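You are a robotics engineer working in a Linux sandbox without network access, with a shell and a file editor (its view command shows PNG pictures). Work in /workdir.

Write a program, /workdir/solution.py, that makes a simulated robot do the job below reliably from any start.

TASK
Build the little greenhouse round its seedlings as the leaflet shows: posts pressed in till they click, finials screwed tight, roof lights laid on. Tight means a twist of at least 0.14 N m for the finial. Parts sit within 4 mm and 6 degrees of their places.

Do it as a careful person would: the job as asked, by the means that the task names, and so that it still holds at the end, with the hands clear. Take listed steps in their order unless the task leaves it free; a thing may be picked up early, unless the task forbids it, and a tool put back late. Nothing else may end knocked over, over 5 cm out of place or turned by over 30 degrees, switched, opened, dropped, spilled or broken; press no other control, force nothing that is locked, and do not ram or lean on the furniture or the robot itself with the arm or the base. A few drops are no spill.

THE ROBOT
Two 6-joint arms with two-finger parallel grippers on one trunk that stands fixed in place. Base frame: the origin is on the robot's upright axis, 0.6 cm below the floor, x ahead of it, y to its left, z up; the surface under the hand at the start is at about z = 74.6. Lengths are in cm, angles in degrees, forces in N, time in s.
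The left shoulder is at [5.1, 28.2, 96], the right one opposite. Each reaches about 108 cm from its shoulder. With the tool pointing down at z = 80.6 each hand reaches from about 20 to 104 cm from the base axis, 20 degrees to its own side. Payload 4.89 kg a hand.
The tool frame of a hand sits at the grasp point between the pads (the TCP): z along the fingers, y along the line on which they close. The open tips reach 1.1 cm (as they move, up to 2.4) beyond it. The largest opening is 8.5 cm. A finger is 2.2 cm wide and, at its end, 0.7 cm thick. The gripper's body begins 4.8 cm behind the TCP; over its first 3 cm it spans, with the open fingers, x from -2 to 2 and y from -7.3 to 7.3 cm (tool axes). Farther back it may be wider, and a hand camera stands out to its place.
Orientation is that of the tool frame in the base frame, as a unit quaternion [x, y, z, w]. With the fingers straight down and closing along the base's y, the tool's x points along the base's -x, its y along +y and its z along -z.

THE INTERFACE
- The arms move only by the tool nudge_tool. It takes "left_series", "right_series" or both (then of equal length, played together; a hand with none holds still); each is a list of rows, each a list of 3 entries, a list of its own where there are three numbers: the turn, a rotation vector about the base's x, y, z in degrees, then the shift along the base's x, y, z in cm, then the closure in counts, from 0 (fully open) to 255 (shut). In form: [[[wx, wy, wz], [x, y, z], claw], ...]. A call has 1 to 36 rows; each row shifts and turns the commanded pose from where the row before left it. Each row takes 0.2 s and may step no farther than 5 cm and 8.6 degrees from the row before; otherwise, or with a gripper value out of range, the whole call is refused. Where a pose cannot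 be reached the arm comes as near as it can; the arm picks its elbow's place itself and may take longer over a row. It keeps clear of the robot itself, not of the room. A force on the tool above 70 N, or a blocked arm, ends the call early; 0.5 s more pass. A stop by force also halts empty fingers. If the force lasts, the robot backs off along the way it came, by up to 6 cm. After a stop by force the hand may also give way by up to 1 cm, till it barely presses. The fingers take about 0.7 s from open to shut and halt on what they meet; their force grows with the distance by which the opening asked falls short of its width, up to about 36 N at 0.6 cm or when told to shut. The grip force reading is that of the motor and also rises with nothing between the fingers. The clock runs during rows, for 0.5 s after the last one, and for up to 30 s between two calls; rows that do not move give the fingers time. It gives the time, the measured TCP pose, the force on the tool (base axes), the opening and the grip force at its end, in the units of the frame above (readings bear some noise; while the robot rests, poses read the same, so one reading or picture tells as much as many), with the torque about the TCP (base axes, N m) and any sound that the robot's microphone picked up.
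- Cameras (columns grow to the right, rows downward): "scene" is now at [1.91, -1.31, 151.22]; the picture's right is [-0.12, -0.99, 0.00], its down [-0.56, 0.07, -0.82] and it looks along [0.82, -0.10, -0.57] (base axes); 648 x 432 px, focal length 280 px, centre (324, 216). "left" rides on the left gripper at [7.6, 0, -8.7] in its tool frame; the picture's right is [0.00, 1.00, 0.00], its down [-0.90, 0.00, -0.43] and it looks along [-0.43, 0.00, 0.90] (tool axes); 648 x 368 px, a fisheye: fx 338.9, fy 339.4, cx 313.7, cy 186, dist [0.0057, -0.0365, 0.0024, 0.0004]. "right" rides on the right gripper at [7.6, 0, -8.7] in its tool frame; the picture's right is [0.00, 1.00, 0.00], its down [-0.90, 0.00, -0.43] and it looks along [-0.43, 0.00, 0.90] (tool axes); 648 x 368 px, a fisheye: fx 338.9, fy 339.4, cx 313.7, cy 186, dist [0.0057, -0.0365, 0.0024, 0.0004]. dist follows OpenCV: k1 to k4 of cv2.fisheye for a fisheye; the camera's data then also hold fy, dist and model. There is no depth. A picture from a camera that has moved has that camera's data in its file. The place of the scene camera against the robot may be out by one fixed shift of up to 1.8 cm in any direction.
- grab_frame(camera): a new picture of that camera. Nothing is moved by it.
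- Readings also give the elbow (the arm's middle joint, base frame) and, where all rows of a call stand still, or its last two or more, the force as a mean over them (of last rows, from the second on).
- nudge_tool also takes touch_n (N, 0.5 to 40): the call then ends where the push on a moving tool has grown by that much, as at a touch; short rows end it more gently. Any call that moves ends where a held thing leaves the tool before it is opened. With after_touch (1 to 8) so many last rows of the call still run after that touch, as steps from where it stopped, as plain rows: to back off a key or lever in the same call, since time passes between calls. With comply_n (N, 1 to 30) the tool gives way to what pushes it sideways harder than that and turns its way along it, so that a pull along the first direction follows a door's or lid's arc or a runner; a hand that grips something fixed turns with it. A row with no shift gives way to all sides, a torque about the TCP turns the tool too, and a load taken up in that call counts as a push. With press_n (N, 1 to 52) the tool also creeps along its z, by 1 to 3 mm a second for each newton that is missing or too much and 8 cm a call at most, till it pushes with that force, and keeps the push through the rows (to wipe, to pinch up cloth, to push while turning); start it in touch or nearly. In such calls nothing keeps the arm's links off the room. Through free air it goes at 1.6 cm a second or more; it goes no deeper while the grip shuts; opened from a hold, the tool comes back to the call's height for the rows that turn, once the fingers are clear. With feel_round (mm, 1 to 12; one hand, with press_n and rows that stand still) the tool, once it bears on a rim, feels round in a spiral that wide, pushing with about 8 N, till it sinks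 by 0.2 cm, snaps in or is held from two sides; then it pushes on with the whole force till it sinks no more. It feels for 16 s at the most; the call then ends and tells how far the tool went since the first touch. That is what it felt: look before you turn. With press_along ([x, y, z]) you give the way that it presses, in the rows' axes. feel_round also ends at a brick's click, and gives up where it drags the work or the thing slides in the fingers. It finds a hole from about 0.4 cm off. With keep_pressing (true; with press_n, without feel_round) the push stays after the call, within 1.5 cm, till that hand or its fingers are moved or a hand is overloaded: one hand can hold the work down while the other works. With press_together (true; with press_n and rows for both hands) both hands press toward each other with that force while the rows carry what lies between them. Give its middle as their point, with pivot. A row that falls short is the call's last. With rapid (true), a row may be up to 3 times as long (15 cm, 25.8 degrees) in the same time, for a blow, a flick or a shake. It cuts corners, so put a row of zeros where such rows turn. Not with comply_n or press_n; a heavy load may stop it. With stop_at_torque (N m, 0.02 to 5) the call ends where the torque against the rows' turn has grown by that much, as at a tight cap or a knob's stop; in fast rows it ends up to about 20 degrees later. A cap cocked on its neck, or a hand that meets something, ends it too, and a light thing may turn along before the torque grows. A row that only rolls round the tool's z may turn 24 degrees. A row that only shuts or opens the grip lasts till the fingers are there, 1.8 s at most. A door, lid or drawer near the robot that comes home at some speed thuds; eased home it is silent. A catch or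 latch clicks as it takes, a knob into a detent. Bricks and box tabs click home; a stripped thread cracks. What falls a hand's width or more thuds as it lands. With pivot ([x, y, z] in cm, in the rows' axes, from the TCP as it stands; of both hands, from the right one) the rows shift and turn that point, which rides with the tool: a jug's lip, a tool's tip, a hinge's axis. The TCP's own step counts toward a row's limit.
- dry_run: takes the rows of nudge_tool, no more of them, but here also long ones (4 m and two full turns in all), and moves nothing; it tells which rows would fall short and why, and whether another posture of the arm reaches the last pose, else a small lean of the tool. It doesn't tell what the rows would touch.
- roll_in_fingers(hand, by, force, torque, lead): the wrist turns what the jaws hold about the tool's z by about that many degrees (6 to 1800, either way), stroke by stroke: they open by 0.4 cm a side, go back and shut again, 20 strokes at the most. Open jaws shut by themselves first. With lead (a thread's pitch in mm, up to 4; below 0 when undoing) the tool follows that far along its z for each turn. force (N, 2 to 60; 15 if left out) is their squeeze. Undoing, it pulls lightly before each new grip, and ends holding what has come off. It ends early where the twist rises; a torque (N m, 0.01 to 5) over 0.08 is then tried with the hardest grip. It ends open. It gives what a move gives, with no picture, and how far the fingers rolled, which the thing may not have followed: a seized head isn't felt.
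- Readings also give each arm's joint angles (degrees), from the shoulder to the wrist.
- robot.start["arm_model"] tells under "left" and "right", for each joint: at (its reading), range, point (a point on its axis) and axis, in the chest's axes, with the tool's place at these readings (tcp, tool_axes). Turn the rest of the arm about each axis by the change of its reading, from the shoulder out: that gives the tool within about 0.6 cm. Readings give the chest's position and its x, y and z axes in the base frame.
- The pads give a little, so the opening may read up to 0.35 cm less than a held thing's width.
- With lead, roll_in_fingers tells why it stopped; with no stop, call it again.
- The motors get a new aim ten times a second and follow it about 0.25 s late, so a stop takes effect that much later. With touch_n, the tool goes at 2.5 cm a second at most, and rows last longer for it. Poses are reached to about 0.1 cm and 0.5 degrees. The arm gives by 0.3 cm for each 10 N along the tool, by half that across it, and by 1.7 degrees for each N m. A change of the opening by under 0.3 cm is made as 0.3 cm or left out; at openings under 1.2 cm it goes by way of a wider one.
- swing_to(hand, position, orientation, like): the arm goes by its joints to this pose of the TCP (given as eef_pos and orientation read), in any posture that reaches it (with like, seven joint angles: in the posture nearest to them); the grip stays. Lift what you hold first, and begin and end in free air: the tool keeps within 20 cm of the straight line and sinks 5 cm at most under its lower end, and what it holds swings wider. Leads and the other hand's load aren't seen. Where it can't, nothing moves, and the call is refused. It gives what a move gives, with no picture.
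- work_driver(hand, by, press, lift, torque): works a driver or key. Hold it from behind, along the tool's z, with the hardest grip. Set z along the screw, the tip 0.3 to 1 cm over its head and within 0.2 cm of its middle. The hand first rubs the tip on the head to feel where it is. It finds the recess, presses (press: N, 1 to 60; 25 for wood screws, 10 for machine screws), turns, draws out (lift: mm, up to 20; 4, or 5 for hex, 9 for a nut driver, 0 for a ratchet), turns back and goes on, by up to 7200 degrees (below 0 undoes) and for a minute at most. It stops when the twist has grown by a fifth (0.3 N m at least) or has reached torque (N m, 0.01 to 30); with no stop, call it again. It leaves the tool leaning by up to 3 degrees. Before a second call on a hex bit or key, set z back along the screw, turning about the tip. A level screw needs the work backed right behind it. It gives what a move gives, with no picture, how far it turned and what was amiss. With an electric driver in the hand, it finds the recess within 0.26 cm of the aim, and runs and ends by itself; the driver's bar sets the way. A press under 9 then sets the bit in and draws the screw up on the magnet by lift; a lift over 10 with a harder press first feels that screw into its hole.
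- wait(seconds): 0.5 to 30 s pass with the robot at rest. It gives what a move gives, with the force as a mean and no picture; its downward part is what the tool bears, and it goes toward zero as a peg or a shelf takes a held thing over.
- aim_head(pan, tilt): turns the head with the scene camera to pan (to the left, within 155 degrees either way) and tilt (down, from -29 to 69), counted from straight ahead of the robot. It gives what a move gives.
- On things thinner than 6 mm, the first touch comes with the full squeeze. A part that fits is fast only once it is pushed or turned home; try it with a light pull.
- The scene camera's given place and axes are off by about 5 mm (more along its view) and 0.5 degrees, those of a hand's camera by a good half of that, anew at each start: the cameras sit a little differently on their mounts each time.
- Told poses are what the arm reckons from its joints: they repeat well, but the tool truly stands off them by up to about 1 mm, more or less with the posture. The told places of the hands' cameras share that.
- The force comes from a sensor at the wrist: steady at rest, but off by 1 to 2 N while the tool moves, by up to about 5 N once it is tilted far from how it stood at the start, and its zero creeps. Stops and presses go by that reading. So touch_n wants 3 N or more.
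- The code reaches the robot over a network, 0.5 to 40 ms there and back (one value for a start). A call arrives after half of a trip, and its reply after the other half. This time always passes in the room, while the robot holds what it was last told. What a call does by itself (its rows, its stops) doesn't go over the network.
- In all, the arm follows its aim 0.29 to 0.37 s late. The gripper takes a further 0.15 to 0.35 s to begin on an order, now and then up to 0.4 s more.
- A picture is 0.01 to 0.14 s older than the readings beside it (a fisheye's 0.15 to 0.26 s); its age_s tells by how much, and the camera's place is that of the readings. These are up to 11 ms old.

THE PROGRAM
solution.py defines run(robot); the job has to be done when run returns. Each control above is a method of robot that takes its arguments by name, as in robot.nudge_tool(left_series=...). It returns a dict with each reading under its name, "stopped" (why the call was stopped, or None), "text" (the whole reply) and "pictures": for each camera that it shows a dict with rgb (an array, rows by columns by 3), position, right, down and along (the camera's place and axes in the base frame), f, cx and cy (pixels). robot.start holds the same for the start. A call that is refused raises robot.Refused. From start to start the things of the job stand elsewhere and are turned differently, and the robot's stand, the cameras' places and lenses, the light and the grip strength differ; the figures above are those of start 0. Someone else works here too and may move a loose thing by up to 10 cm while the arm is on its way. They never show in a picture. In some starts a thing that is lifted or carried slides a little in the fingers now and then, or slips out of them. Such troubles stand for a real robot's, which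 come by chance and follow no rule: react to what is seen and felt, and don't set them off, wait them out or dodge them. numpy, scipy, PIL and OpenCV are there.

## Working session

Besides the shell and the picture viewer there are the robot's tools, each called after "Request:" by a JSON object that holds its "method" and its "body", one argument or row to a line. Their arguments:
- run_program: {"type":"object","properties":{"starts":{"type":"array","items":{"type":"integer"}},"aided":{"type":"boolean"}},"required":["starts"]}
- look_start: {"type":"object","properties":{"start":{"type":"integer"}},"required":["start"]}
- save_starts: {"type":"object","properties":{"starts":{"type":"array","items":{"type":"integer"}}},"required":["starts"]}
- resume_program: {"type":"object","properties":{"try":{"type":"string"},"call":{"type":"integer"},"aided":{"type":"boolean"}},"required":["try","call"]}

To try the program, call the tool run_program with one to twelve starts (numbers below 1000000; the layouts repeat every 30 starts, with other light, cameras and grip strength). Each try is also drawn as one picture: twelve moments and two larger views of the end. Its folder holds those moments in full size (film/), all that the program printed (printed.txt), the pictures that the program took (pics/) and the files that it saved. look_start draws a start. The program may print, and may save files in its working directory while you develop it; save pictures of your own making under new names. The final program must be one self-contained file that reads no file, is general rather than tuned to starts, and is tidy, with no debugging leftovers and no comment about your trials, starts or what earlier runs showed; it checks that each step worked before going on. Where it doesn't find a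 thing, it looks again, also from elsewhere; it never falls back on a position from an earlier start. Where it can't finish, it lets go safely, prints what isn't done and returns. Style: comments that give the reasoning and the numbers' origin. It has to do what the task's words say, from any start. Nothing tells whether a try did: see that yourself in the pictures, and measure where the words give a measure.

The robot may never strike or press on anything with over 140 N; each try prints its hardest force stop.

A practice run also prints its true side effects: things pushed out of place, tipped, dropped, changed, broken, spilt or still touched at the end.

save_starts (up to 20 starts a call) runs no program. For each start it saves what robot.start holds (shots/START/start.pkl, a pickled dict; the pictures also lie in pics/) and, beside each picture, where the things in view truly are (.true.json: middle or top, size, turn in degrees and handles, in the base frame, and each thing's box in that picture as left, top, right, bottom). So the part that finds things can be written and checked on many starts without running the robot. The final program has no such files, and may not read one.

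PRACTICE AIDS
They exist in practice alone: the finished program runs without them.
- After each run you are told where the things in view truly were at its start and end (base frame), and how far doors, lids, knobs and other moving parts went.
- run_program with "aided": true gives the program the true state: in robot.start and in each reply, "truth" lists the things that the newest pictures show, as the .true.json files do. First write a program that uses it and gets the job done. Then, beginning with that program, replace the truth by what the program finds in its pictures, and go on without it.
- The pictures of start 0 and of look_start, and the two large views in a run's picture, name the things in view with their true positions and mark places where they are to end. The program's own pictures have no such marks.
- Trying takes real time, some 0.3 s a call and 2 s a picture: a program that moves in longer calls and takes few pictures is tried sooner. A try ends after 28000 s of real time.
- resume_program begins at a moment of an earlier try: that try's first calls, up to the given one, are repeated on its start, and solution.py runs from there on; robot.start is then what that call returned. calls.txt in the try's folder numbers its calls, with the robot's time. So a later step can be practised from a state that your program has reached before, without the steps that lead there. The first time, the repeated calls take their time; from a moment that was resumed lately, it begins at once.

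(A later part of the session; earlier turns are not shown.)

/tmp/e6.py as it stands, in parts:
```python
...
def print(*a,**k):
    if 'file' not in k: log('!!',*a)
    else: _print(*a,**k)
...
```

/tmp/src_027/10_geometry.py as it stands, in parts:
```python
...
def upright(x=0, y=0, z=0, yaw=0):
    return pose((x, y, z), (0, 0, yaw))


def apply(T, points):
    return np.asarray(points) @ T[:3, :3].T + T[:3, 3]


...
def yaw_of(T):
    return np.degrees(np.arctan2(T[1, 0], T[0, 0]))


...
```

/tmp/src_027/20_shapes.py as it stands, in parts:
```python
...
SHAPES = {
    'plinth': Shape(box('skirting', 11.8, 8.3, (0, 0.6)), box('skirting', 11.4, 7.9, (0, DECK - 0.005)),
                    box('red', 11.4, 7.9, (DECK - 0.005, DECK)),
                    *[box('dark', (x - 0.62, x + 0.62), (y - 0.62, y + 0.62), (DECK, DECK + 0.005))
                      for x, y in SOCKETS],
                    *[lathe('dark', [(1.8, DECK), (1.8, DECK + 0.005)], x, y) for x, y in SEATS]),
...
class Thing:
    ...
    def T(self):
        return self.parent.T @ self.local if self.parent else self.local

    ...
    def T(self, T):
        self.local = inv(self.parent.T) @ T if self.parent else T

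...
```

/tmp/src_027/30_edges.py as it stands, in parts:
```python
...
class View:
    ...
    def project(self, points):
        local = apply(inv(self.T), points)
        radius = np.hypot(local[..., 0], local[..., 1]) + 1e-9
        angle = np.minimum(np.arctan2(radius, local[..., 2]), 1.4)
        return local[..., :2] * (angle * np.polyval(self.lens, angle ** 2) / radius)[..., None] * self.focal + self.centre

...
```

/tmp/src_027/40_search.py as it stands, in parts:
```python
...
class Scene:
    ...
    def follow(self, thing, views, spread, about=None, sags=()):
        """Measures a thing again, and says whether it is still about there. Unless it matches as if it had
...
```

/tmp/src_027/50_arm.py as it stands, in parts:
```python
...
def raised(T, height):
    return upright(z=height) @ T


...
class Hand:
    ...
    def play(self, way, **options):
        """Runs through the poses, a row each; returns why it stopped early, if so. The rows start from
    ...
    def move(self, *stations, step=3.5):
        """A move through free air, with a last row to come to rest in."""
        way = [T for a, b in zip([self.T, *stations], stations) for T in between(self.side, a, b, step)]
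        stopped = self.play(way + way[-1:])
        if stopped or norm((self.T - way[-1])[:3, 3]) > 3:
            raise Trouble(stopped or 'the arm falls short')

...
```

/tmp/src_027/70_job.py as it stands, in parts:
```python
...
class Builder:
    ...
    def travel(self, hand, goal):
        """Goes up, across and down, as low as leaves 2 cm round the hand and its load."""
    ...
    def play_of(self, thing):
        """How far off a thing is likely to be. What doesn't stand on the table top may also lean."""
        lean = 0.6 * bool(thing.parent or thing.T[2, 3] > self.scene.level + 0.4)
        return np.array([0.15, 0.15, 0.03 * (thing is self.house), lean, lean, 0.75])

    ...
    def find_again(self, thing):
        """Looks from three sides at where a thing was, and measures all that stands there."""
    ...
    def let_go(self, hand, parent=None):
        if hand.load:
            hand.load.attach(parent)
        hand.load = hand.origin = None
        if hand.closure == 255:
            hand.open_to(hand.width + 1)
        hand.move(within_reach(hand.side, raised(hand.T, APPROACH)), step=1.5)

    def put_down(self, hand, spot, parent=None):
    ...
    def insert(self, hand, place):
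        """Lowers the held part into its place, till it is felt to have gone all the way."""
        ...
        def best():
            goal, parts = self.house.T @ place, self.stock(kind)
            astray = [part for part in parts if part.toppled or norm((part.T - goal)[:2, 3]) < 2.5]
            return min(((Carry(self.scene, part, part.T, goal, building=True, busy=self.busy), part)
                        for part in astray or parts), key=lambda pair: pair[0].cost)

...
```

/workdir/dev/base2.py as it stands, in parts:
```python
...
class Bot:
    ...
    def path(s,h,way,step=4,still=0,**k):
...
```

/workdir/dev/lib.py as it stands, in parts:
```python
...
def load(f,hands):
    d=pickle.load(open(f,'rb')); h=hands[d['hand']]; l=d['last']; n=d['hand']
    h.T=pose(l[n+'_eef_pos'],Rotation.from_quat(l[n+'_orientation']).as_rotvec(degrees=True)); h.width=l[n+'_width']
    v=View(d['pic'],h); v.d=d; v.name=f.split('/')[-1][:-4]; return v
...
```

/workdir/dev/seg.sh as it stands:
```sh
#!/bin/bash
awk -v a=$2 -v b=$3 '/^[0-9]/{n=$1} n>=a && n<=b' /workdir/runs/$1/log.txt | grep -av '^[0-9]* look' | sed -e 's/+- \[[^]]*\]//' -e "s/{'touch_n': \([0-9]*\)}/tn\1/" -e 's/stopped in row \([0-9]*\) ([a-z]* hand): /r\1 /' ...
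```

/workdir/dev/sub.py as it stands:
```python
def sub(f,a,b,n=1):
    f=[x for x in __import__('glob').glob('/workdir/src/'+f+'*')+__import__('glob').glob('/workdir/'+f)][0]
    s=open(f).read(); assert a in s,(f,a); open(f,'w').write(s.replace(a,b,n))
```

View /workdir/view/m.png

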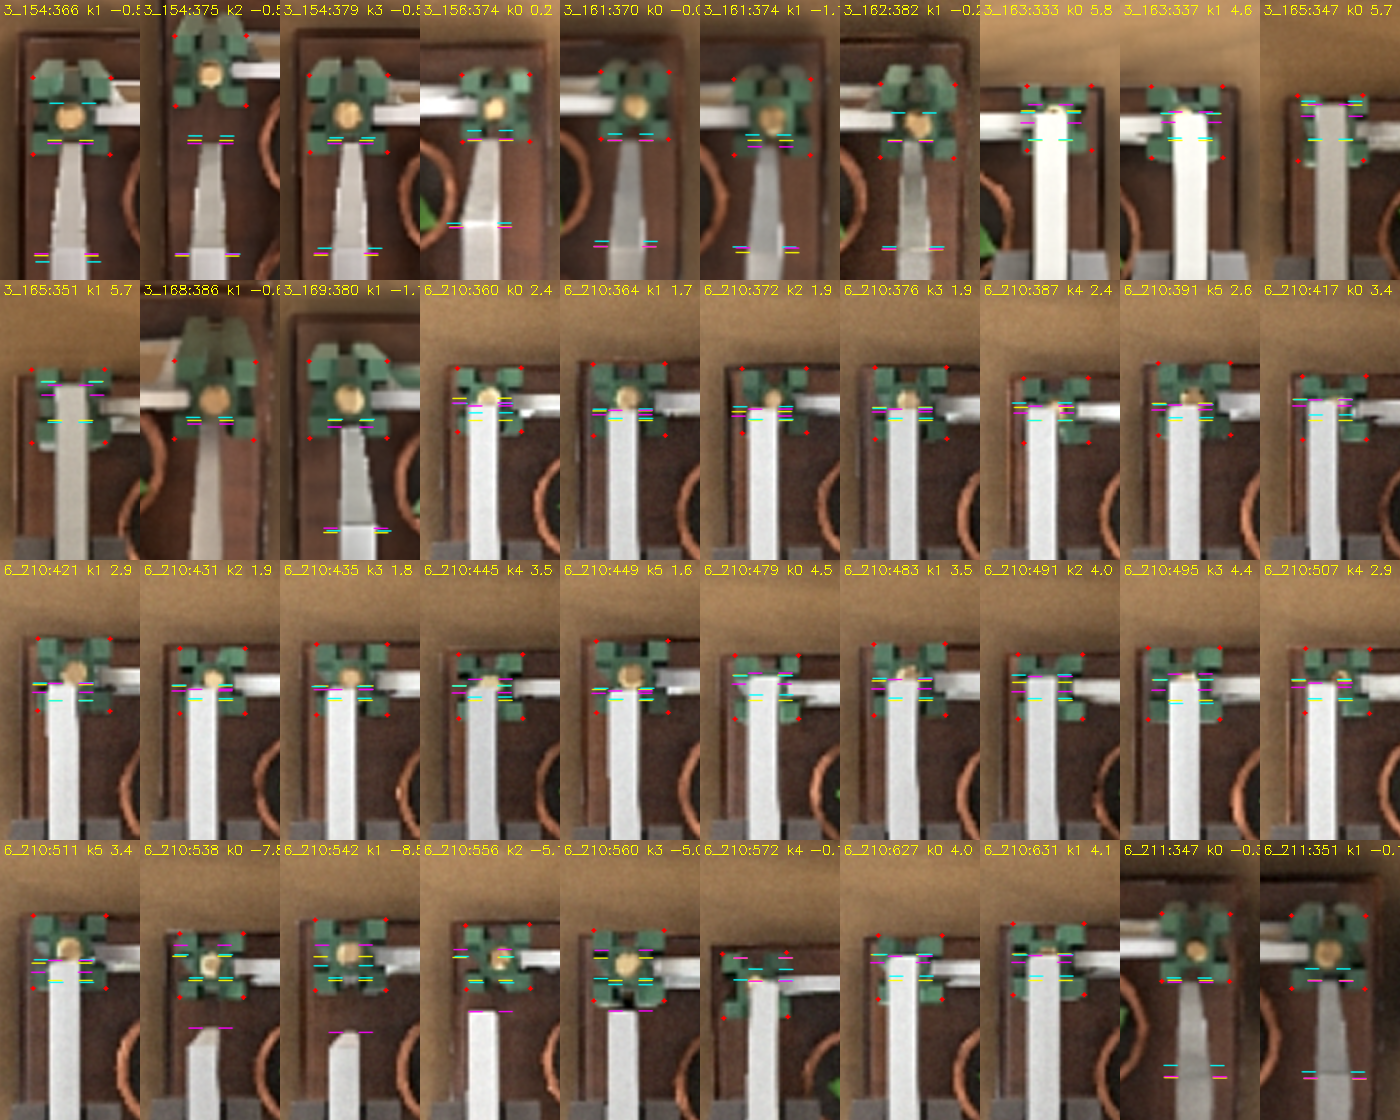

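```bash
cd /workdir && sed -n 75,385p src/60_plan.py; cat dev/t31.py
```

```text
# So near the table the hand can't turn a finial all the way up, but let go at 30 degrees it rights itself.
HANDLING['finial'].rests += [upright(yaw=yaw) @ pose((0, 0, 1), (0, -30, 0)) for yaw in range(0, 360, 45)]
SLOPE = pose((0, 4.38, EAVES + 2.86), (-30, 0, 0)) @ upright(z=-0.6)
# The leaflet's steps: the kind of part, and its places on the plinth.
STEPS = {
    'pot': [upright(x, y, DECK - 1.2) for x, y in SEATS],
    'post': [upright(x, y, DECK) for x, y in SOCKETS],
    'long pane': [upright(0, 6.3 * i, DECK) for i in BOTH],
    'short pane': [upright(9.8 * i, 0, DECK, 90) for i in BOTH],
    'gable': [upright(9.8 * i, 0, EAVES, 90) for i in BOTH],
    'beam': [upright(0, 0, RIDGE)],
    'finial': [upright(9.8 * i, 0, RIDGE + 1) for i in BOTH],
    'roof light': [SLOPE, upright(yaw=180) @ SLOPE],
}
APPROACH = 4.5      # from this far above a grasp the open fingers are clear of any part


def elbow_room(scene, side, wrist):
    """The gap between these wrist joints and the other hand, or the wall at the table's right end."""
    return np.minimum(off_other_hand(side, wrist) - 4, apply(inv(scene.table.T), wrist)[..., 1].min(-1) - 6)


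def dipped(kind, shift, rise):
    """A pane shifted along its length, with its hind corner raised."""
    half = SHAPES[kind].corners[:, 0].max()
    return pose((half + shift, 0, 0), (0, np.degrees(rise / (2 * half)), 0)) @ upright(-half)


def efforts(scene, kind, poses, building=False, spare=0.2):
    """How awkward it is to hold a part at each of these poses, by pose, arm, grasp and turn of the
    part; inf where the arm is too short, or would meet the wall or the other hand."""
    handling = HANDLING[kind]
    poses = np.asarray(poses)[:, None] @ handling.turns
    result = np.full((len(poses), 2, len(handling.grasps), len(handling.turns)), np.inf, np.float32)
    for g, grasp in enumerate(handling.grasps):
        if building and not grasp.builds:
            continue
        T = raised(poses @ grasp.T, max(APPROACH, handling.entry + 2) if building else APPROACH)
        tilt = np.degrees(np.arccos(np.clip(-T[..., 2, 2], -1, 1)))
        for a, side in enumerate(SIDES.values()):
            stretch, roll, wrist = posture(side, T)
            if building and 'pane' in kind:     # it goes in askew, and may have pivoted in the fingers
                askew = raised(poses @ dipped(kind, 0, 1.2) @ grasp.T, handling.entry + 0.3)
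                stretch = np.maximum(stretch, posture(side, askew)[0])
            cost = (tilt / 25) ** 2 + abs(grasp.tilt) / 40 + abs(roll) / 300 + 1.5 * ramp(stretch, 76, 80) ** 2
            cost += not grasp.builds
            cost[(stretch > FULL_STRETCH - spare) | (abs(roll) > 160) | (tilt > 51)
                 | (elbow_room(scene, side, wrist) < 0)] = np.inf
            result[:, a, g] = cost
    return result


def crowding(things, side, place, grasp, slack):
    """The cost of having little room round the hand; inf if it would touch."""
    table, *rest = things
    T, points = place @ grasp.T, gripper_points(grasp.width, grasp.width and grasp.width + 2 * slack)
    gap = room_round(rest, side, T, points)
    return np.inf if gap < 0.12 or room_round([table], side, T, points) < 0.1 else 3 * ramp(gap, 1.2, 0) ** 2


def cheapest(costs, extra, most=400):
    """The index with the least cost + extra(index), and that sum. Extras are dear, so few are asked for."""
    best = None, np.inf
    for flat in np.argsort(costs, axis=None)[:most]:
        index = np.unravel_index(flat, np.shape(costs))
        if costs[index] >= best[1]:
            break
        best = min(best, (index, costs[index] + extra(*index)), key=lambda b: b[1])
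    return best


def best_turn(scene, part, T, costs, a, g, slack=0.7):
    """Which turn of a part at T suits arm a and grasp g best, given the efforts, and at what cost."""
    handling, things, side = HANDLING[part.kind], scene.others(part), list(SIDES.values())[a]
    return cheapest(costs[a, g], lambda t: crowding(things, side, T @ handling.turns[t], handling.grasps[g], slack))


class Carry:
    """The best arm and grasp to bring a part from one pose to another; cost is inf if there is none.
    A slide keeps the part's ends as they are, where a carry may swap them."""

    def __init__(self, scene, part, start, end, building=False, slide=False, busy=None):
        handling = HANDLING[part.kind]
        costs = [efforts(scene, part.kind, [start])[0], efforts(scene, part.kind, [end], building)[0]]
        if slide:
            costs = [sum(costs) / 2] * 2
        chosen = {}

        def extra(a, g):
            take = best_turn(scene, part, start, costs[0], a, g)
            put = take if slide else best_turn(scene, part, end, costs[1], a, g, 0.5)
            chosen[a, g] = take[0], put[0]
            return take[1] + put[1] - least[a, g]

        least = costs[0].min(-1) + costs[1].min(-1)
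        # Changing arms takes time, and what has been tried already may fail in the same way again.
        dislike = [[0.7 * (name != busy) + part.tried.count((a, g)) for g in range(len(handling.grasps))]
                   for a, name in enumerate(SIDES)]
        self.choice, self.cost = cheapest(least + dislike, extra)
        if self.choice:
            self.arm, self.grasp = list(SIDES)[self.choice[0]], handling.grasps[self.choice[1]]
            self.take_turn, self.put_turn = (handling.turns[t] for t in chosen[self.choice])


def footprint(scene, things, move=np.eye(4)):
    """Points round the things, just above the table, after this move."""
    points = np.vstack([apply(move @ t.T, t.shape.rim) for t in things])
    points[:, 2] = scene.level + 0.1
    return points


def in_the_way(scene, thing, goal):
    """What a thing would meet if it slid to the goal, or leave without room for the fingers, and the
    points that it sweeps."""
    start, turn = thing.T, yaw_of(inv(thing.T) @ goal)
    moves = [pose(share * (goal - start)[:3, 3]) @ start @ upright(yaw=share * turn) @ inv(start)
             for share in np.linspace(0, 1, 9)]
    swept = [footprint(scene, family(thing, scene.things), move) for move in moves]
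    met = []
    for other in scene.others(thing, scene.table):
        before, least, after = (sideways_gap(other, points) for points in (swept[0], np.vstack(swept), swept[-1]))
        loose = other.kind in STEPS and not other.parent
        # The emptied post rack may stand too close to the pane rack, and may then be nudged a little.
        margin = -1.5 if other.kind == 'post rack' and thing.kind == 'pane rack' else 1
        if least < min(margin, before - 0.05) or loose and after < min(3.2, before - 0.05):
            met.append(other)
    return met, np.vstack(swept)


def sideways_gap(thing, points):
    """The least distance, seen from above, between a thing and the points."""
    hull = ConvexHull(apply(thing.T, thing.shape.corners)[:, :2], qhull_options='QJ').equations
    return (points[:, :2] @ hull[:, :2].T + hull[:, 2]).max(1).min()


def in_its_turn(scene, kind, site):
    """The scene as it will be when the last part of this kind is fitted to the plinth at that site."""
    kinds = list(STEPS)[:list(STEPS).index(kind) + 1]
    future = scene.without(*[t for t in scene.things if t.kind in kinds[:-1]])
    future.things += [Thing(fitted, site @ place) for fitted in kinds for place in STEPS[fitted]]
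    return future


def spare_place(scene, part, site, places, avoid):
    """A free place on the table, off the points to avoid, that a part can be brought to and from
    which it can go on to one of these places on the plinth at that site."""
    handling, racked = HANDLING[part.kind], part.kind in RACKED
    standing = [upright(yaw=yaw) for yaw in range(0, 360 // len(handling.turns), 30)]
    spots = np.array([scene.table.T @ upright(x, y) @ rest for x in np.arange(4, 42, 2) for y in np.arange(10, 116, 2)
                      for rest in standing * (not racked) + handling.rests * bool(racked or part.toppled)])
    if not len(spots):
        return None
    others = scene.others(part, scene.table)

    def room(T):
        stand_in = Thing(part.kind, T)
        foot = footprint(scene, [stand_in])
        near = [t for t in others if norm((t.middle - stand_in.middle)[:2]) < t.shape.radius + part.shape.radius + 4]
        gap = min([sideways_gap(stand_in, avoid)] + [sideways_gap(t, foot) for t in near])
        return np.inf if gap < 2.5 else 2 * ramp(gap, 5, 2.5)

    spots = spots[[scene.on_table(apply(T, part.shape.corners), 2.5).all() and norm((T - part.T)[:2, 3]) > 1 for T in spots]]
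    turned = efforts(scene, part.kind, spots)
    there = turned.min(-1)
    here = efforts(scene, part.kind, [part.T])[0]
    now = np.reshape([best_turn(scene, part, part.T, here, a, g)[1] for a, g in np.ndindex(there[0].shape)], (2, -1))
    later = efforts(scene, part.kind, site @ np.array(places), building=True).min((0, -1))
    if part.toppled and not racked:     # it may have to be stood up on the table before it can go on
        later = np.minimum(later, [20 if grasp.tilt <= -40 else np.inf for grasp in handling.grasps])
    costs = (now + there).min((1, 2)) + (there + later).min((1, 2))
    legs = (now, scene), (later, in_its_turn(scene, part.kind, site))

    def extra(i):
        cost = room(spots[i]) - costs[i]
        for other_end, then in legs:
            if cost < np.inf:
                cost += cheapest(other_end + there[i], lambda a, g: best_turn(
                    then, part, spots[i], turned[i], a, g)[1] - there[i, a, g])[1]
        return cost

    index, _ = cheapest(costs + norm(spots[:, :2, 3] - part.T[:2, 3], axis=1) / 30, extra, 4000)
    return index and spots[index]


def first_to_move(scene, part):
    """The part itself, unless a loose neighbour leaves no room to take it."""
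    foot = footprint(scene, [part])
    near = [t for t in scene.others(part) if t.kind in STEPS and not t.parent and sideways_gap(t, foot) < 5]
    near.sort(key=lambda t: sideways_gap(t, foot))
    if Carry(scene.without(*near), part, part.T, part.T).cost == np.inf:
        return part
    return next((t for t in [part, *near] if Carry(scene, t, t.T, t.T).cost < np.inf), part)


def drag_for(scene, part):
    """The arm, and its first and last pose, to drag a lying part by its top to where it can be taken."""
    rest, above = scene.without(part), part.middle + (0, 0, 20)
    top = upright(*above[:2], above[2] - min(20, *cast([part], above, np.array([[0, 0, -1]]))[0]))
    along = unit(part.T[:3, 2] * (1, 1, 0))
    shifts = np.array([apply(upright(yaw=yaw), length * along) for yaw in range(0, 360, 15) for length in (4, 7, 10, 13)])

    def extra(i):
        feet = np.vstack([footprint(scene, [part], pose(shift)) for shift in np.linspace(0, shifts[i], 7)])
        squeeze = max(0, 0.3 - min(sideways_gap(t, feet) for t in rest.things[1:]))
        end = pose(shifts[i]) @ part.T
        return 10 * squeeze + Carry(scene, part, end, end).cost if squeeze < 1.5 and scene.on_table(feet, 2).all() else np.inf

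    index, _ = cheapest(norm(shifts, axis=1) / 3, extra)
    carry = index and Carry(rest, Thing('spot', top, shape=part.shape), top, pose(shifts[index]) @ top, slide=True)
    if carry and carry.choice:
        start = top @ carry.take_turn @ carry.grasp.T
        return carry.arm, start, pose(shifts[index]) @ start


def bed_down(scene, part):
    """A part that is measured as nearly standing or lying on the table does so exactly."""
    handling, corners = HANDLING[part.kind], part.shape.corners
    if part.kind == 'post' and part.toppled:    # its outline hardly tells its roll, but it rests on a face
        part.T = part.T @ upright(yaw=np.degrees(np.arctan2(part.T[2, 1], part.T[2, 0])))
    rests = [upright(z=-corners[:, 2].min()), *handling.rests[:1]]
    rest = max((T @ turn for T in rests for turn in handling.turns), key=lambda T: T[2, :3] @ part.T[2, :3])
    turn = Rotation.align_vectors([(0, 0, 1)], [part.T[:3, :3] @ rest[2, :3]])[0].as_rotvec(degrees=True)
    T = pose((*part.middle[:2], scene.level + apply(rest, part.shape.middle)[2]), turn) @ pose(-part.middle) @ part.T
    if norm(apply(T - part.T, corners), axis=1).mean() < 0.65:
        part.T = T


def tell_ends(scene, part, views):
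    """Outlines tell neither the ends of a lying post apart, nor a lying finial from a standing one.
    The post's pale tenon does, and so does the finial's dark bore."""
    def light(T, points, facing=(1, 0, 0)):
        weights = [max(0.01, unit(apply(inv(T), view.T[:3, 3])) @ facing) ** 2 for view in views]
        return np.average([np.median(view.light(apply(T, points))) for view in views], weights=weights)

    if part.kind == 'post' and part.toppled:
        tenon, beside = (list(itertools.product([0.6], (-y, y), (-0.5, -0.9))) for y in (0.4, 0.9))
        part.T = max(part.T, part.T @ pose((0, 0, 10), (180, 0, 0)), key=lambda T: light(T, tenon) - light(T, beside) / 2)
    if part.kind == 'finial':
        knurl = apply(part.T, (0, 0, 0.8))
        poses = [upright(*knurl[:2], scene.level, yaw) @ HANDLING['finial'].rests[0] for yaw in range(0, 360, 5)]
        bores = [light(T, [(0, 0, 0)], (0, 0, -1)) for T in poses]
        log('ends', min(bores), 5 * np.argmin(bores))
        if min(bores) < 3.85:       # brass doesn't get darker than 4.1, even in shade
            part.T = poses[np.argmin(bores)]
            scene.follow(part, views, (0.15, 0.15, 0, 0, 0, 8), pose(knurl))


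def shifts(T, xs, ys, yaws):
    """Poses round this one, and the cost of moving a thing so far."""
    grid = np.array(list(itertools.product(xs, ys, yaws)))
    poses = np.array([upright(x, y) @ T @ upright(yaw=yaw) for x, y, yaw in grid])
    return poses, norm(grid[:, :2], axis=1) / 3 + abs(grid[:, 2]) / 20 + 2 * grid.any(1)


def best_shift(scene, thing, handle, poses, costs, serves=lambda: True):
    """The best of these poses that a thing can be slid to by its handle, once loose parts are cleared."""
    def extra(i):
        start, cost = thing.T, 0
        if not np.allclose(poses[i], start):
            met, swept = in_the_way(scene, thing, poses[i])
            if not scene.on_table(swept, 1.5).all() or any(t.parent or t.kind not in STEPS for t in met):
                return np.inf
            cost = 4 * len(met) + 6 * max(0, 1 - sideways_gap(scene.all('post rack')[0], swept))
            cost += Carry(scene, handle, handle.T, poses[i] @ inv(start) @ handle.T, slide=True).cost / 3
        thing.T = poses[i]
        good = cost < np.inf and serves()
        thing.T = start
        return cost if good else np.inf

    index, _ = cheapest(costs, extra, 3000)
    return index and poses[index]


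def building_site(scene, plinth):
    """Where the plinth has to stand for the arms to reach every place on it, with a little to spare."""
    sites, costs = shifts(plinth.T, range(-26, 4, 2), range(-10, 26, 2), range(-75, 91, 15))
    for kind, places in STEPS.items():
        parts = [t.T for t in scene.all(kind)]
        take = efforts(scene, kind, parts, spare=0.8).min(-1)
        if kind == 'long pane':
            if not np.isfinite(take).any((1, 2)).all():
                # Their rack will be turned toward the left arm, and sweeps a circle as it goes.
                rack = inv(sites) @ scene.all('pane rack')[0].T[:, 3]
                costs = costs + 8 * (norm(np.maximum(abs(rack[:, :2]) - (11.8, 8.3), 0), axis=1) < 12.8)
            take = np.array([[0], [200]])
        elif kind in ('post', 'short pane'):
            take = np.minimum(take, 200).mean(0)
        else:
            take = np.minimum(take, 4).mean(0)  # these can be stood on the table to change hands
        for place in places[:1] if kind == 'pot' else places:
            put = efforts(scene, kind, sites @ place, building=True, spare=1.1).min(-1)
            costs = costs + (take + put).min((1, 2)) / 2
    return best_shift(scene, plinth, plinth, sites, costs)


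def rack_site(scene, handle, home, panes, places, last):
    """Where the pane rack has to be slid, by the pane that serves as its handle, for one of the panes to
    get to the first of the places. Before the last pane leaves it, it has to be back about at `home`."""
    rack, kind = handle.parent, panes[0].kind
    sites, costs = shifts(home, range(-8, 5), (-6, -4, -2, -1, 0, 1, 2), range(-80, 81, 10))
    sites, costs = np.array([rack.T, *sites]), np.array([-1, *costs])
    off = inv(home) @ sites
    costs[(norm(off[:, :2, 3], axis=1) > 3.2) | (off[:, 0, 0] < np.cos(np.radians(21)))] += np.inf if last else 3
    takes = [efforts(scene, kind, sites @ pane.local, spare=1.1).min(-1) for pane in panes]
    for take, pane in zip(takes, panes):
        take[0] = efforts(scene, kind, [pane.T]).min(-1)    # where it stands, nothing needs to be spared
    puts = efforts(scene, kind, places, building=True).min(-1)
    jobs = np.array([[(take + put).min((1, 2)) for take in takes] for put in puts])
    costs += np.where(jobs[0].min(0) < np.inf, np.minimum(jobs, 25).mean((0, 1)), np.inf)
    return best_shift(scene, rack, handle, sites, costs, lambda: any(
        Carry(scene, pane, pane.T, places[0], building=True).cost < np.inf for pane in panes))
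# planning dry run on mixed layouts: things of layout a, robot stand of layout b
import sys; sys.path.insert(0,'/workdir/dev')
from lib import *
C=pickle.load(open('dev/cps.pkl','rb'))
def d(a,b): return '(%.0f,%.0f|%.0f)'%(*(b-a)[:2,3],yaw_of(inv(a)@b))
for arg in sys.argv[1:]:
    a,b=map(int,arg.split(':')); sc=scene_of(C[a]); tb=scene_of(C[b]).table.T; M=upright(*tb[:2,3],sc.level,yaw_of(tb))@inv(sc.table.T)
    for t in sc.things:
        if not t.parent: t.T=M@t.T
    t0=time.time(); pl=sc.things[1]; print('==',arg,end=' ')
    site=building_site(sc,pl)
    if site is None: print('NO SITE',flush=True); continue
    met,sw=in_the_way(sc,pl,site); print('site',d(pl.T,site),len(met),end=' ')
    for t in met:
        T=spare_place(sc,t,site,STEPS[t.kind],sw)
        if T is not None: t.T=T
        else: print('NOCLEAR',t.kind,end=' ')
    pl.T=site; rack=sc.all('pane rack')[0]; home=rack.T
    for k,places in STEPS.items():
        if k=='post':
            for t in [t for t in sc.things if t.kind in STEPS and not t.parent]:
                n,l=(Carry(s,t,t.T,t.T).cost for s in (sc,in_its_turn(sc,t.kind,pl.T)))
                if l>n+3:
                    T=spare_place(sc,t,pl.T,STEPS[t.kind],footprint(sc,[pl])); print('early',t.kind,'%.1f>%.1f'%(n,l),'NONE' if T is None else '',end=' ')
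                    if T is not None: t.T=T
        if k!='pot': places=sorted(places,key=lambda p:-norm((pl.T@p)[:3,3]-arm_base(1)))
        for i,p in enumerate(places):
            parts=[t for t in sc.things if t.kind==k and t.parent is not pl]
            if 'pane' in k:
                fam=family(rack,sc.things)
                T=rack_site(sc,fam[1],home,parts,pl.T@np.array(places[i:]),len(fam)==2)
                if T is None: print('NORACK',end=' ')
                elif not np.allclose(T,rack.T):
                    met,sw=in_the_way(sc,rack,T); print('rack',d(home,T),len(met),'gap %.1f'%sideways_gap(sc.all('post rack')[0],sw),end=' '); rack.T=T
            for _ in range(5):
                c,t=min([(Carry(sc,t,t.T,pl.T@p,True),t) for t in parts],key=lambda a:a[0].cost)
                if c.cost<np.inf or t.parent or _==4: break
                f=first_to_move(sc,t); T=spare_place(sc,f,pl.T,[p] if f is t else STEPS[f.kind],footprint(sc,[pl])); print('relay',f.kind,end=' ')
                if T is None: break
                f.T=T
            if c.cost==np.inf: print('FAIL',k,end=' ')
            t.attach(pl); t.local=p
    print('%.0fs'%(time.time()-t0),flush=True)
```

```bash
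cd /workdir && cat > dev/t46.py <<'E'
import sys; sys.path.insert(0,'/workdir/dev')
from lib import *
import collections
D=pickle.load(open('/tmp/panev.pkl','rb')); M=collections.defaultdict(list)
for d in D:
    if d['k']: continue
    L=SHAPES[d['kind']].corners[:,0].max(); p=d['v'].project(apply(d['T'],np.array([(L,0,0),(L,0,10)])))
    cam=apply(inv(d['T']),d['v'].T[:3,3])
    M[d['kind'],d['tilt']].append((p[1,1]-p[0,1],cam[0]-L,cam[2],p[0,1]))
for k,v in sorted(M.items()): print(k,len(v),np.min(v,0).round(1),np.max(v,0).round(1))
E
python dev/t46.py
```

```text
('long pane', 0) 41 [ 77.2   3.7  17.5 103.3] [ 93.1   4.6  18.7 120.2]
('long pane', 10) 24 [116.5   5.4  16.4  77.2] [135.7   6.1  17.2  93.6]
('short pane', -25) 7 [-14.2  -0.9  20.3 167.1] [ -8.5  -0.6  20.9 175.2]
('short pane', -18) 1 [ 18.9   1.1  20.1 160.7] [ 18.9   1.1  20.1 160.7]
('short pane', -10) 13 [ 34.6   2.   18.9 127.4] [ 47.5   2.7  20.  142.2]
('short pane', 0) 35 [ 75.8   3.7  17.5 103.3] [ 93.2   4.5  18.6 119.3]
('short pane', 10) 13 [119.3   5.1  16.3  74.1] [133.2   6.1  17.2  91.6]
```

```bash
cd /workdir && for a in "023_start163 365 374" "023_start168 329 336" "026_start221 434 441" "027_start253 274 283" "027_start255 392 401"; do dev/seg.sh $a 120 | grep -av ' [lr] 1 '; echo; done; python dev/vp.py 023_163:365 023_168:329 026_221:434 027_253:274 027_255:392  023_163:379 023_168:341 026_221:446 027_253:288 027_255:406
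```

```text
 fit 365 short pane held [-0.08 0. -0. 0.04 0.23 -0.02] 1.00/1.00 of 93
 fit 365 plinth [0.12 -0.05 0. 0. 0. -0.22] 0.59/0.45 of 526
 fit 365 plinth [0.12 -0.06 0. 0. 0. -0.2 ] 0.58/0.45 of 526
369 l 2 [0.11 0.48 0.06] 255 p [70.57 -10.7 96.88] F [0.0 0.3 -0.4] w 0.4
370 l 5 [0.04 0.04 -0.66] 255 tn4 p [70.69 -10.77 96.46] F [-0.1 -0.3 0.6] w 0.4 r5 TOUCH
371 l 2 [0. 0.36 -0.24] 255 p [70.59 -10.53 96.48] F [-2.0 -6.0 4.7] w 0.4
372 l 6 [-0.11 -0.5 -0.59] 255 tn4 p [70.54 -10.81 96.4] F [-0.3 -0.3 0.5] w 0.4 r4 TOUCH
373 l 6 [-0.09 -0.32 -0.81] 255 tn4 p [70.51 -10.9 96.35] F [-0.6 -2.2 0.3] w 0.4 r4 TOUCH
height 10.05443028805054
374 l 4 [-0.02 -0.23 3.04] 255 p [70.51 -11.01 99.34] F [0.0 0.8 -0.9] w 0.4

 fit 329 short pane held [-0.01 0.03 -0. 0.03 -0.43 -0.12] 0.97/0.97 of 97
 fit 329 plinth [-0. 0.04 0. 0. 0. -0.18] 0.71/0.64 of 443
 fit 329 plinth [-0. 0.04 0. 0. 0. -0.16] 0.71/0.64 of 443
331 l 2 [-0.5 0.1 0.09] 255 p [67.91 -18.32 96.94] F [-1.0 -0.4 -1.3] w 0.39
332 l 5 [0.01 -0.01 -0.64] 255 tn4 p [67.94 -18.28 96.38] F [-0.7 -0.4 -0.5] w 0.39
333 l 2 [-0.29 -0.02 -0.08] 255 p [67.74 -18.32 96.39] F [2.8 -0.1 1.5] w 0.39
334 l 5 [0.57 -0.06 -0.41] 255 tn4 p [68.38 -18.33 96.15] F [4.4 0.0 3.9] w 0.39
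335 l 4 [0.04 -0.06 -0.47] 255 tn4 p [68.27 -18.41 96.18] F [0.6 -0.8 1.0] w 0.39 r3 TOUCH
height 9.700224104116302
336 l 4 [0.11 0.03 3.3 ] 255 p [68.26 -18.27 99.38] F [-0.8 -0.8 -0.5] w 0.39

 fit 434 short pane held [0.03 -0.02 0. -0.08 0.1 0.05] 0.92/0.88 of 96
 fit 434 plinth [-0. -0.05 0. 0. 0. -0.24] 0.89/0.88 of 463
436 l 2 [-0.46 0.14 0.01] 255 p [76.73 12.6 97.04] F [0.1 -0.3 0.1] w 0.39
437 l 5 [-0.01 0.04 -0.67] 255 tn4 p [76.68 12.7 96.45] F [-1.8 0.1 2.9] w 0.39
438 l 2 [-0.22 0. -0.08] 255 p [76.63 12.71 96.39] F [2.6 0.3 2.3] w 0.39
439 l 5 [0.49 -0.17 -0.35] 255 tn4 p [76.85 12.57 96.17] F [1.8 -0.6 1.2] w 0.39 r5 TOUCH
440 l 4 [0.37 -0.06 -0.43] 255 tn4 p [76.93 12.6 96.22] F [2.0 0.4 2.8] w 0.39 r3 TOUCH
height 9.714817737959422
441 l 4 [0.29 -0.06 3.32] 255 p [77.05 12.57 99.41] F [0.1 -0.4 -0.6] w 0.39

 fit 274 long pane held [-0.03 0.04 -0. -0.05 0.92 0. ] 0.99/0.98 of 76
 fit 274 plinth [0.05 -0.01 0. 0. 0. -0.08] 0.73/0.67 of 321
 fit 274 plinth [0.05 -0.01 0. 0. 0. -0.08] 0.71/0.64 of 321
278 l 2 [-0.2 0.04 -0.03] 255 p [71.05 -20.37 96.0] F [-0.1 -0.6 -0.2] w 0.4
279 l 5 [-0.06 -0.01 -0.6 ] 255 tn4 p [70.98 -20.35 95.42] F [0.0 -0.4 -0.2] w 0.4
280 l 2 [-0.25 0.06 -0.02] 255 p [70.77 -20.32 95.37] F [2.5 -0.6 0.1] w 0.4
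281 l 3 [0.36 -0.1 -0.21] 255 tn4 p [70.91 -20.44 95.47] F [1.7 -0.5 1.8] w 0.4 r3 TOUCH
282 l 5 [0.31 -0.01 -0.61] 255 tn4 p [70.91 -20.44 95.48] F [1.8 -0.2 1.4] w 0.4 r2 TOUCH
height 9.963803501935217
283 l 4 [0.33 -0.04 3.18] 255 p [71.15 -20.34 98.57] F [0.1 -0.8 -0.3] w 0.4

 fit 392 short pane held [-0.03 -0.03 0. -0.07 1. 0.06] 0.75/0.10 of 101
 fit 392 short pane held [-0.08 -0.03 0. -0.12 1.64 0.1 ] 0.92/0.86 of 102
 fit 392 plinth [0.09 0.02 0. 0. 0. -0.24] 0.68/0.41 of 457
 fit 392 plinth [0.09 0.02 0. 0. 0. -0.25] 0.67/0.39 of 457
396 l 2 [-0.07 0.54 0.03] 255 p [63.06 -3.33 96.85] F [-0.1 -1.0 -0.3] w 0.4
397 l 5 [0.06 0.02 -0.63] 255 tn4 p [63.16 -3.28 96.32] F [-0.1 1.4 1.8] w 0.4
398 l 2 [-0.06 0.24 -0.1 ] 255 p [63.1 -3.06 96.07] F [-0.6 -1.8 0.2] w 0.4
399 l 5 [0.04 -0.65 -0.19] 255 tn4 p [63.13 -3.27 96.18] F [-0.8 -1.9 1.7] w 0.4 r4 TOUCH
400 l 6 [0.02 -0.54 -0.6 ] 255 tn4 p [63.16 -3.3 96.16] F [-0.4 -2.9 0.5] w 0.4 r4 TOUCH
height 9.814576833204953
401 l 4 [-0.02 -0.5 3.22] 255 p [63.03 -3.71 99.26] F [-0.5 -0.6 -0.5] w 0.4
```

View /workdir/view/m.png

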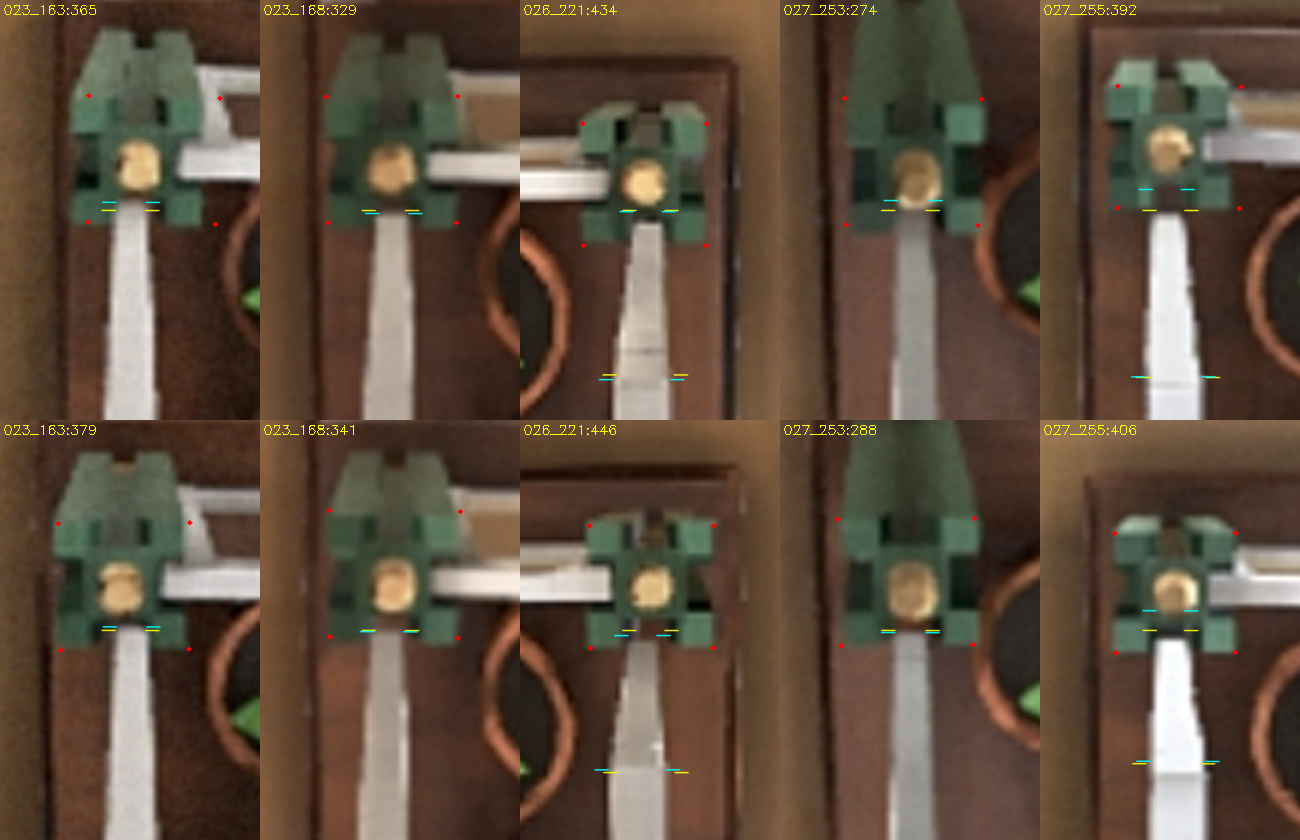

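```bash
cd /workdir && cat > dev/t47.py <<'E'
import sys; sys.path.insert(0,'/workdir/dev')
from lib import *
D=pickle.load(open('/tmp/panev.pkl','rb')); seen={}
for d in D: seen.setdefault(d['name'].split(':')[0],np.degrees(d['house'][:2,2]).round(2))
print(' '.join(f'{k[4:]}{v}' for k,v in seen.items()))
E
python dev/t47.py; sed -n 1,100p src/10_geometry.py | grep -n 'def \|class '; sed -n '/^class Thing/,/^def gaps/p' src/20_shapes.py
```

```text
150[0.34 0.13] 152[ 0.46 -0.01] 154[-0.28  0.14] 156[0.15 0.28] 159[0. 0.] 161[0.05 0.09] 162[-0.3   0.14] 163[ 0.56 -0.05] 165[0.57 0.13] 168[-0.48  0.24] 169[-0.45  0.03] 210[0.57 0.02] 211[-0.37  0.07] 213[0. 0.] 215[0. 0.] 218[-0.02  0.16] 220[-0.13 -0.34] 221[0.05 0.42] 224[ 0.22 -0.35] 226[0. 0.] 228[-0.29  0.1 ] 210[-0.06 -0.01] 217[-0.13 -0.22] 227[-0.42  0.06] 242[-0.1   0.13] 244[-0.06 -0.37] 245[-0.11 -0.12] 246[-0.07  0.12] 249[0. 0.] 253[ 0.29 -0.49] 255[-0.17  0.16] 259[-0.01  0.08]
4:def pose(shift=(0, 0, 0), turn=(0, 0, 0)):
12:def upright(x=0, y=0, z=0, yaw=0):
16:def apply(T, points):
20:def turn_of(T):
24:def yaw_of(T):
28:def unit(v):
32:def dot(a, b):
36:def ramp(value, zero, one):
40:def box(paint, *spans):
45:def lathe(paint, profile, x=0, y=0, sides=16):
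53:def slab(paint, outline, half):
58:class Shape:
61:    def __init__(self, *solids, spacing=0.3):
84:    def cast(self, origin, rays):
93:    def distance(self, points, down):
class Thing:
    """Something in the room. With a parent (a rack, the plinth, a hand) it moves along with that."""

    def __init__(self, kind, T=None, parent=None, shape=None):
        self.kind, self.parent = kind, parent
        self.local = np.eye(4) if T is None else T
        self.shape = shape or SHAPES[kind]
        self.tried = []     # the arms and grasps that have been used on it

    @property
    def T(self):
        return self.parent.T @ self.local if self.parent else self.local

    @T.setter
    def T(self, T):
        self.local = inv(self.parent.T) @ T if self.parent else T

    @property
    def middle(self):
        return apply(self.T, self.shape.middle)

    @property
    def toppled(self):
        return self.T[2, 2] < 0.7

    def attach(self, parent):
        T = self.T
        self.parent = parent
        self.T = T


def cast(things, origin, rays):
    """The distance and paint of the first thing on each ray."""
    depth, paint = np.full(len(rays), np.inf), np.full(len(rays), PAINTS.index('other'))
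    for thing in things:
        T, shape, toward = thing.T, thing.shape, thing.middle - origin
        near = np.flatnonzero(toward @ toward - (rays @ toward) ** 2 < shape.radius ** 2)
        if len(near):
            hit, hit_paint = shape.cast(apply(inv(T), origin), rays[near] @ T[:3, :3])
            first = hit < depth[near]
            depth[near[first]], paint[near[first]] = hit[first], hit_paint[first]
    return depth, paint


def gaps(things, points, most=3.0):
```

```bash
cd /workdir && cat dev/sub.py && cat dev/e6.py dev/drop.sh dev/e4.py && cat > /tmp/p1.py <<'E'
import sys; sys.path.insert(0,'/workdir/dev')
from sub import sub
sub('70',"np.array([0.15, 0.15, 0.03 * (thing is self.house), lean, lean, 0.75])","np.array([0.15, 0.15, 0, lean, lean, 0.75])")
sub('70',"""        self.let_go(hand)
        self.find_again(thing)
""","""        self.let_go(hand)
        self.scene.stand(thing)
        self.find_again(thing)
""")
sub('70',"""                part.T = upright(*spot[:2, 3], self.scene.level, yaw_of(part.T))
""","""                self.scene.stand(part)
""")
sub('40',"""    def find_table(self""","""    def stand(self, thing):
        thing.T = upright(*thing.T[:2, 3], self.level, yaw_of(thing.T))

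    def find_table(self""")
sub('70',"if not self.scene.follow(self.house, [view], (0.15, 0.15, 0, 0, 0, 0.75)):","if not self.scene.follow(self.house, [view], self.play_of(self.house)):")
# guarded put-back
sub('70',"def travel(self, hand, goal):","def travel(self, hand, goal, **care):")
sub('70',"hand.move(*best[1], goal)","hand.move(*best[1], goal, **care)")
sub('50',"def move(self, *stations, step=3.5):","def move(self, *stations, step=3.5, **care):")
sub('50',"self.play(way + way[-1:])","self.play(way + way[-1:], **care)")
sub('70',"def put_down(self, hand, spot, parent=None):","def put_down(self, hand, spot, parent=None, **care):")
sub('70',"self.travel(hand, raised(goal, 3))","self.travel(hand, raised(goal, 3), **care)")
sub('70',"""            else:
                self.put_down(hand, *origin)""","""            else:       # slowly, since it may hang askew, or something may hang on it
                self.put_down(hand, *origin, touch_n=15)""")
E
python /tmp/p1.py; sed -n '/^SHAPES/,/^class Thing/p' src/20_shapes.py | head -80
```

```text
def sub(f,a,b,n=1):
    f=[x for x in __import__('glob').glob('/workdir/src/'+f+'*')+__import__('glob').glob('/workdir/'+f)][0]
    s=open(f).read(); assert a in s,(f,a); open(f,'w').write(s.replace(a,b,n))
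# drop test: parts are let fall on purpose, then have to be found and fitted
_run=run; _print=print
def print(*a,**k):
    if 'file' not in k: log('!!',*a)
    else: _print(*a,**k)
_R=None; _ARM=[None]; _done={}
_pers=Builder.persist
def _p(self,step,*a):
    checkpoint(self,step.__name__)
    try: return _pers(self,step,*a)
    except GivenUp:
        if not a or not isinstance(a[0],str) or a[0] not in SKIP: raise
        h=self.hands[self.busy]
        if h.load: raise
        bad=[t for t in self.stock(a[0]) if t in _done]; bad=([t for t in bad if t is self.lost] or [t for t in bad if t.toppled] or bad)[:1]
        log('!! SKIPPED',a[0],len(bad)); self.lost=None
        for t in bad: t.kind='junk '+t.kind
Builder.persist=_p
_pick=Builder.pick_up
def _pk2(self,part,carry):
    hand=_pick(self,part,carry)
    if part not in _done and _R.random()<DROPS.get(part.kind,0):
        _done[part]=1; _ARM[0]=hand
        if _R.random()<LOW: _drop(hand,[raised(hand.T,-.5)]*3,1)
    return hand
Builder.pick_up=_pk2
def _drop(hand,way,k):
    _ARM[0]=None; way=way[:k+2]; c=int(255*(1-(hand.width+1.2)/8.5))
    rows=[[turn_of(b@inv(a)).tolist(),(b-a)[:3,3].tolist(),255 if i<k else c] for i,(a,b) in enumerate(zip([hand.T,*way],way))]
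    hand.order('nudge_tool',**{hand.name+'_series':rows}); log('!! DROPPED',hand.load.kind,'from',hand.load.T[:3,3])
    hand.order('nudge_tool',**{hand.name+'_series':[[[0,0,0],[0,0,2],c]]*2+[[[0,0,0],[0,0,0],255]]})
    raise Trouble('slipped out')
_mv=Hand.move
def _mv2(self,*st,step=3.5):
    if _ARM[0] is self:
        way=[T for a,b in zip([self.T,*st],st) for T in between(self.side,a,b,step)]
        _drop(self,way+way[-1:]*8,int(_R.integers(2,8)))
    return _mv(self,*st,step=step)
Hand.move=_mv2
_fa=Builder.find_again
def _fa2(self,thing):
    try: _fa(self,thing)
    finally:
        N={'pot':'potted','post':'corner','beam':'ridge','plinth':'greenh'}.get(thing.kind,thing.kind)
        tr=[t for t in self.hands['left'].robot.truth or [] if t['name'].startswith(N)]
        t=min(tr,key=lambda t:norm(thing.middle-t['centre']),default=None)
        log('!! FOUND',thing.kind,thing.middle-(0,0,self.scene.level),'tilt %.0f'%np.degrees(np.arccos(thing.T[2,2]*.999999)),*(('err',thing.middle-t['centre'],'true',t['tilt']) if t else ()))
Builder.find_again=_fa2
def run(robot):
    global _R
    _R=np.random.default_rng(int(1e4*abs(np.sum(robot.start['left_eef_pos'])))+SEED)
    _run(Spy(robot))
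_bi=Builder.__init__
def _b(self,robot):
    _bi(self,robot); self.to_do={k:v for k,v in self.to_do.items() if k in SKIP or not ONLY}
Builder.__init__=_b
#!/bin/bash
# drop.sh "python settings"
(cat /workdir/dev/e6.py; echo "$1") > /tmp/e6.py; python /workdir/dev/build.py /tmp/e6.py
_run=run; _print=print
def print(*a,**k):
    if 'file' not in k: log('!!',*a)
    else: _print(*a,**k)
_pers=Builder.persist
def _p(self,step,*a):
    checkpoint(self,step.__name__); return _pers(self,step,*a)
Builder.persist=_p
def run(robot):
    _run(Spy(robot))
SHAPES = {
    'plinth': Shape(box('skirting', 11.8, 8.3, (0, 0.6)), box('skirting', 11.4, 7.9, (0, DECK - 0.005)),
                    box('red', 11.4, 7.9, (DECK - 0.005, DECK)),
                    *[box('dark', (x - 0.62, x + 0.62), (y - 0.62, y + 0.62), (DECK, DECK + 0.005))
                      for x, y in SOCKETS],
                    *[lathe('dark', [(1.8, DECK), (1.8, DECK + 0.005)], x, y) for x, y in SEATS]),
    'pot': Shape(lathe('clay', [(1.5, 0), (2.0, 3.1)]), lathe('clay', [(2.12, 3.1), (2.12, 4)], sides=24),
                 lathe('soil', [(1.83, 4), (1.83, 4.005)], sides=24),
                 lathe('leaf', [(0.3, 4.6), (1.6, 5.3), (1.2, 6.1)], sides=8)),
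    'post': Shape(box('green', 0.5, 0.5, (0, 10)), box('wood', 0.6, 0.6, (-1.2, 0)),
                  *[box('green', (0.27 * i, 0.9 * i), (0.27 * j, 0.9 * j), (0, 10)) for i in BOTH for j in BOTH],
                  lathe('wood', [(0.3, 10), (0.3, 10.8)], sides=10)),
    'long pane': pane_shape(9.25),
    'short pane': pane_shape(5.75),
    'gable': Shape(slab('green', [(i * x, z) for i in BOTH for x, z in ((7.5, 0), (7.5, 1.05), (1.2, 4.7))], 0.9),
                   *[slab('green', [(i * x, z) for x, z in
                                    ((7.4, 0), (7.5, 1.05), (7.85, 1.7), (8.6, 1.3), (8.6, 0))], 0.9) for i in BOTH],
                   lathe('steel', [(0.3, 4.7), (0.3, 6.6)], sides=10)),
    'beam': Shape(box('green', 11.2, 1.2, (0, 1)),
                  *[lathe('hole', [(0.38, 1), (0.38, 1.005)], 9.8 * i, sides=10) for i in BOTH]),
    'finial': Shape(lathe('brass', [(0.85, 0), (0.85, 0.3)]), lathe('brass', [(1.08, 0.3), (1.08, 1.3)], sides=40),
                    lathe('hole', [(0.3, -0.005), (0.3, 0)]), lathe('brass', [(0.6, 1.3), (0.35, 1.65)], sides=8),
                    lathe('brass', [(0.35, 1.65), (0.52, 2.05), (0.07, 2.8)], sides=8)),
    'roof light': Shape(box('white', 10.7, 3.5, (0.6, 1.2)), box('white', 8.5, 2, (0, 0.6)),
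                        *[box('glass', (0.82 * i, 8.12 * i), 2.6, (1.2, 1.205)) for i in BOTH],
                        lathe('wood', [(0.72, 1.2), (0.72, 2.8)], sides=12)),
    'post rack': Shape(box('table', 10, 2.2, (0, 1.7))),
    'pane rack': Shape(box('table', 6.5, 9, (0, 0.6)),
                       *[box('table', 6, (y - 1.1, y + 1.1), (0, 2.4)) for y in (-6.75, -2.25, 2.25, 6.75)]),
    # From the middle of its foot; only the lowest strip is looked for.
    'leaflet': Shape(slab('paper', [(0, 0), (1.6, 0), (1.6, 4)], 20.5),
                     slab('other', [(1.6, 0), (1.6, 4), (11, 30), (22, 0)], 21)),
    # Another kit lies on and beyond this mat, with brass parts of its own.
    'mat': Shape(box('green', 17.2, 13.6, (0, 0.3)), box('other', 15.5, 12, (0, 4))),
    # From the front right corner; a wall stands at that end.
    'table': Shape(box('table', (0, 68), (0, 180), (-3, 0)), box('other', (-40, 90), (-20, -2), (-50, 150)),
                   box('other', (0, 68), (130, 180), (0, 6))),
}
RACKS = {'post rack': [('post', upright(x, 0, 1.7)) for x in (-7.5, -2.5, 2.5, 7.5)],
         'pane rack': [('short pane' if y < 0 else 'long pane', upright(0, y, 0.6)) for y in (-6.75, -2.25, 2.25, 6.75)]}
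RACKED = ('post', 'long pane', 'short pane')


def tip_reach(width):
    """How far the finger tips stand beyond the TCP: they swing on links 5.7 cm long."""
    return np.sqrt(5.715 ** 2 - (width / 2 - 0.49) ** 2) - 3.255


def fingers_shape(width):
    """The pads exactly, for they show how the camera sits, and the links behind them roughly."""
    y, z, solids = width / 2, tip_reach(width), []
    for i in BOTH:
        solids += [box('black', 0.97, (i * (y - 0.02), i * (y + 0.79)), (z - 3.6, z - 0.07)),
                   box('other', 0.7, (i * (y + 0.7), i * (y + 1.5)), (z - 4, z - 0.6)),
                   ('other', [(x, i * b, c) for x in (-1.9, 1.9) for b, c in
                              ((y + 0.6, z - 3.7), (y + 3, z - 3.9), (6.5, -7), (0.6, -7))])]
    return Shape(*solids, spacing=0.2)


class Thing:
```

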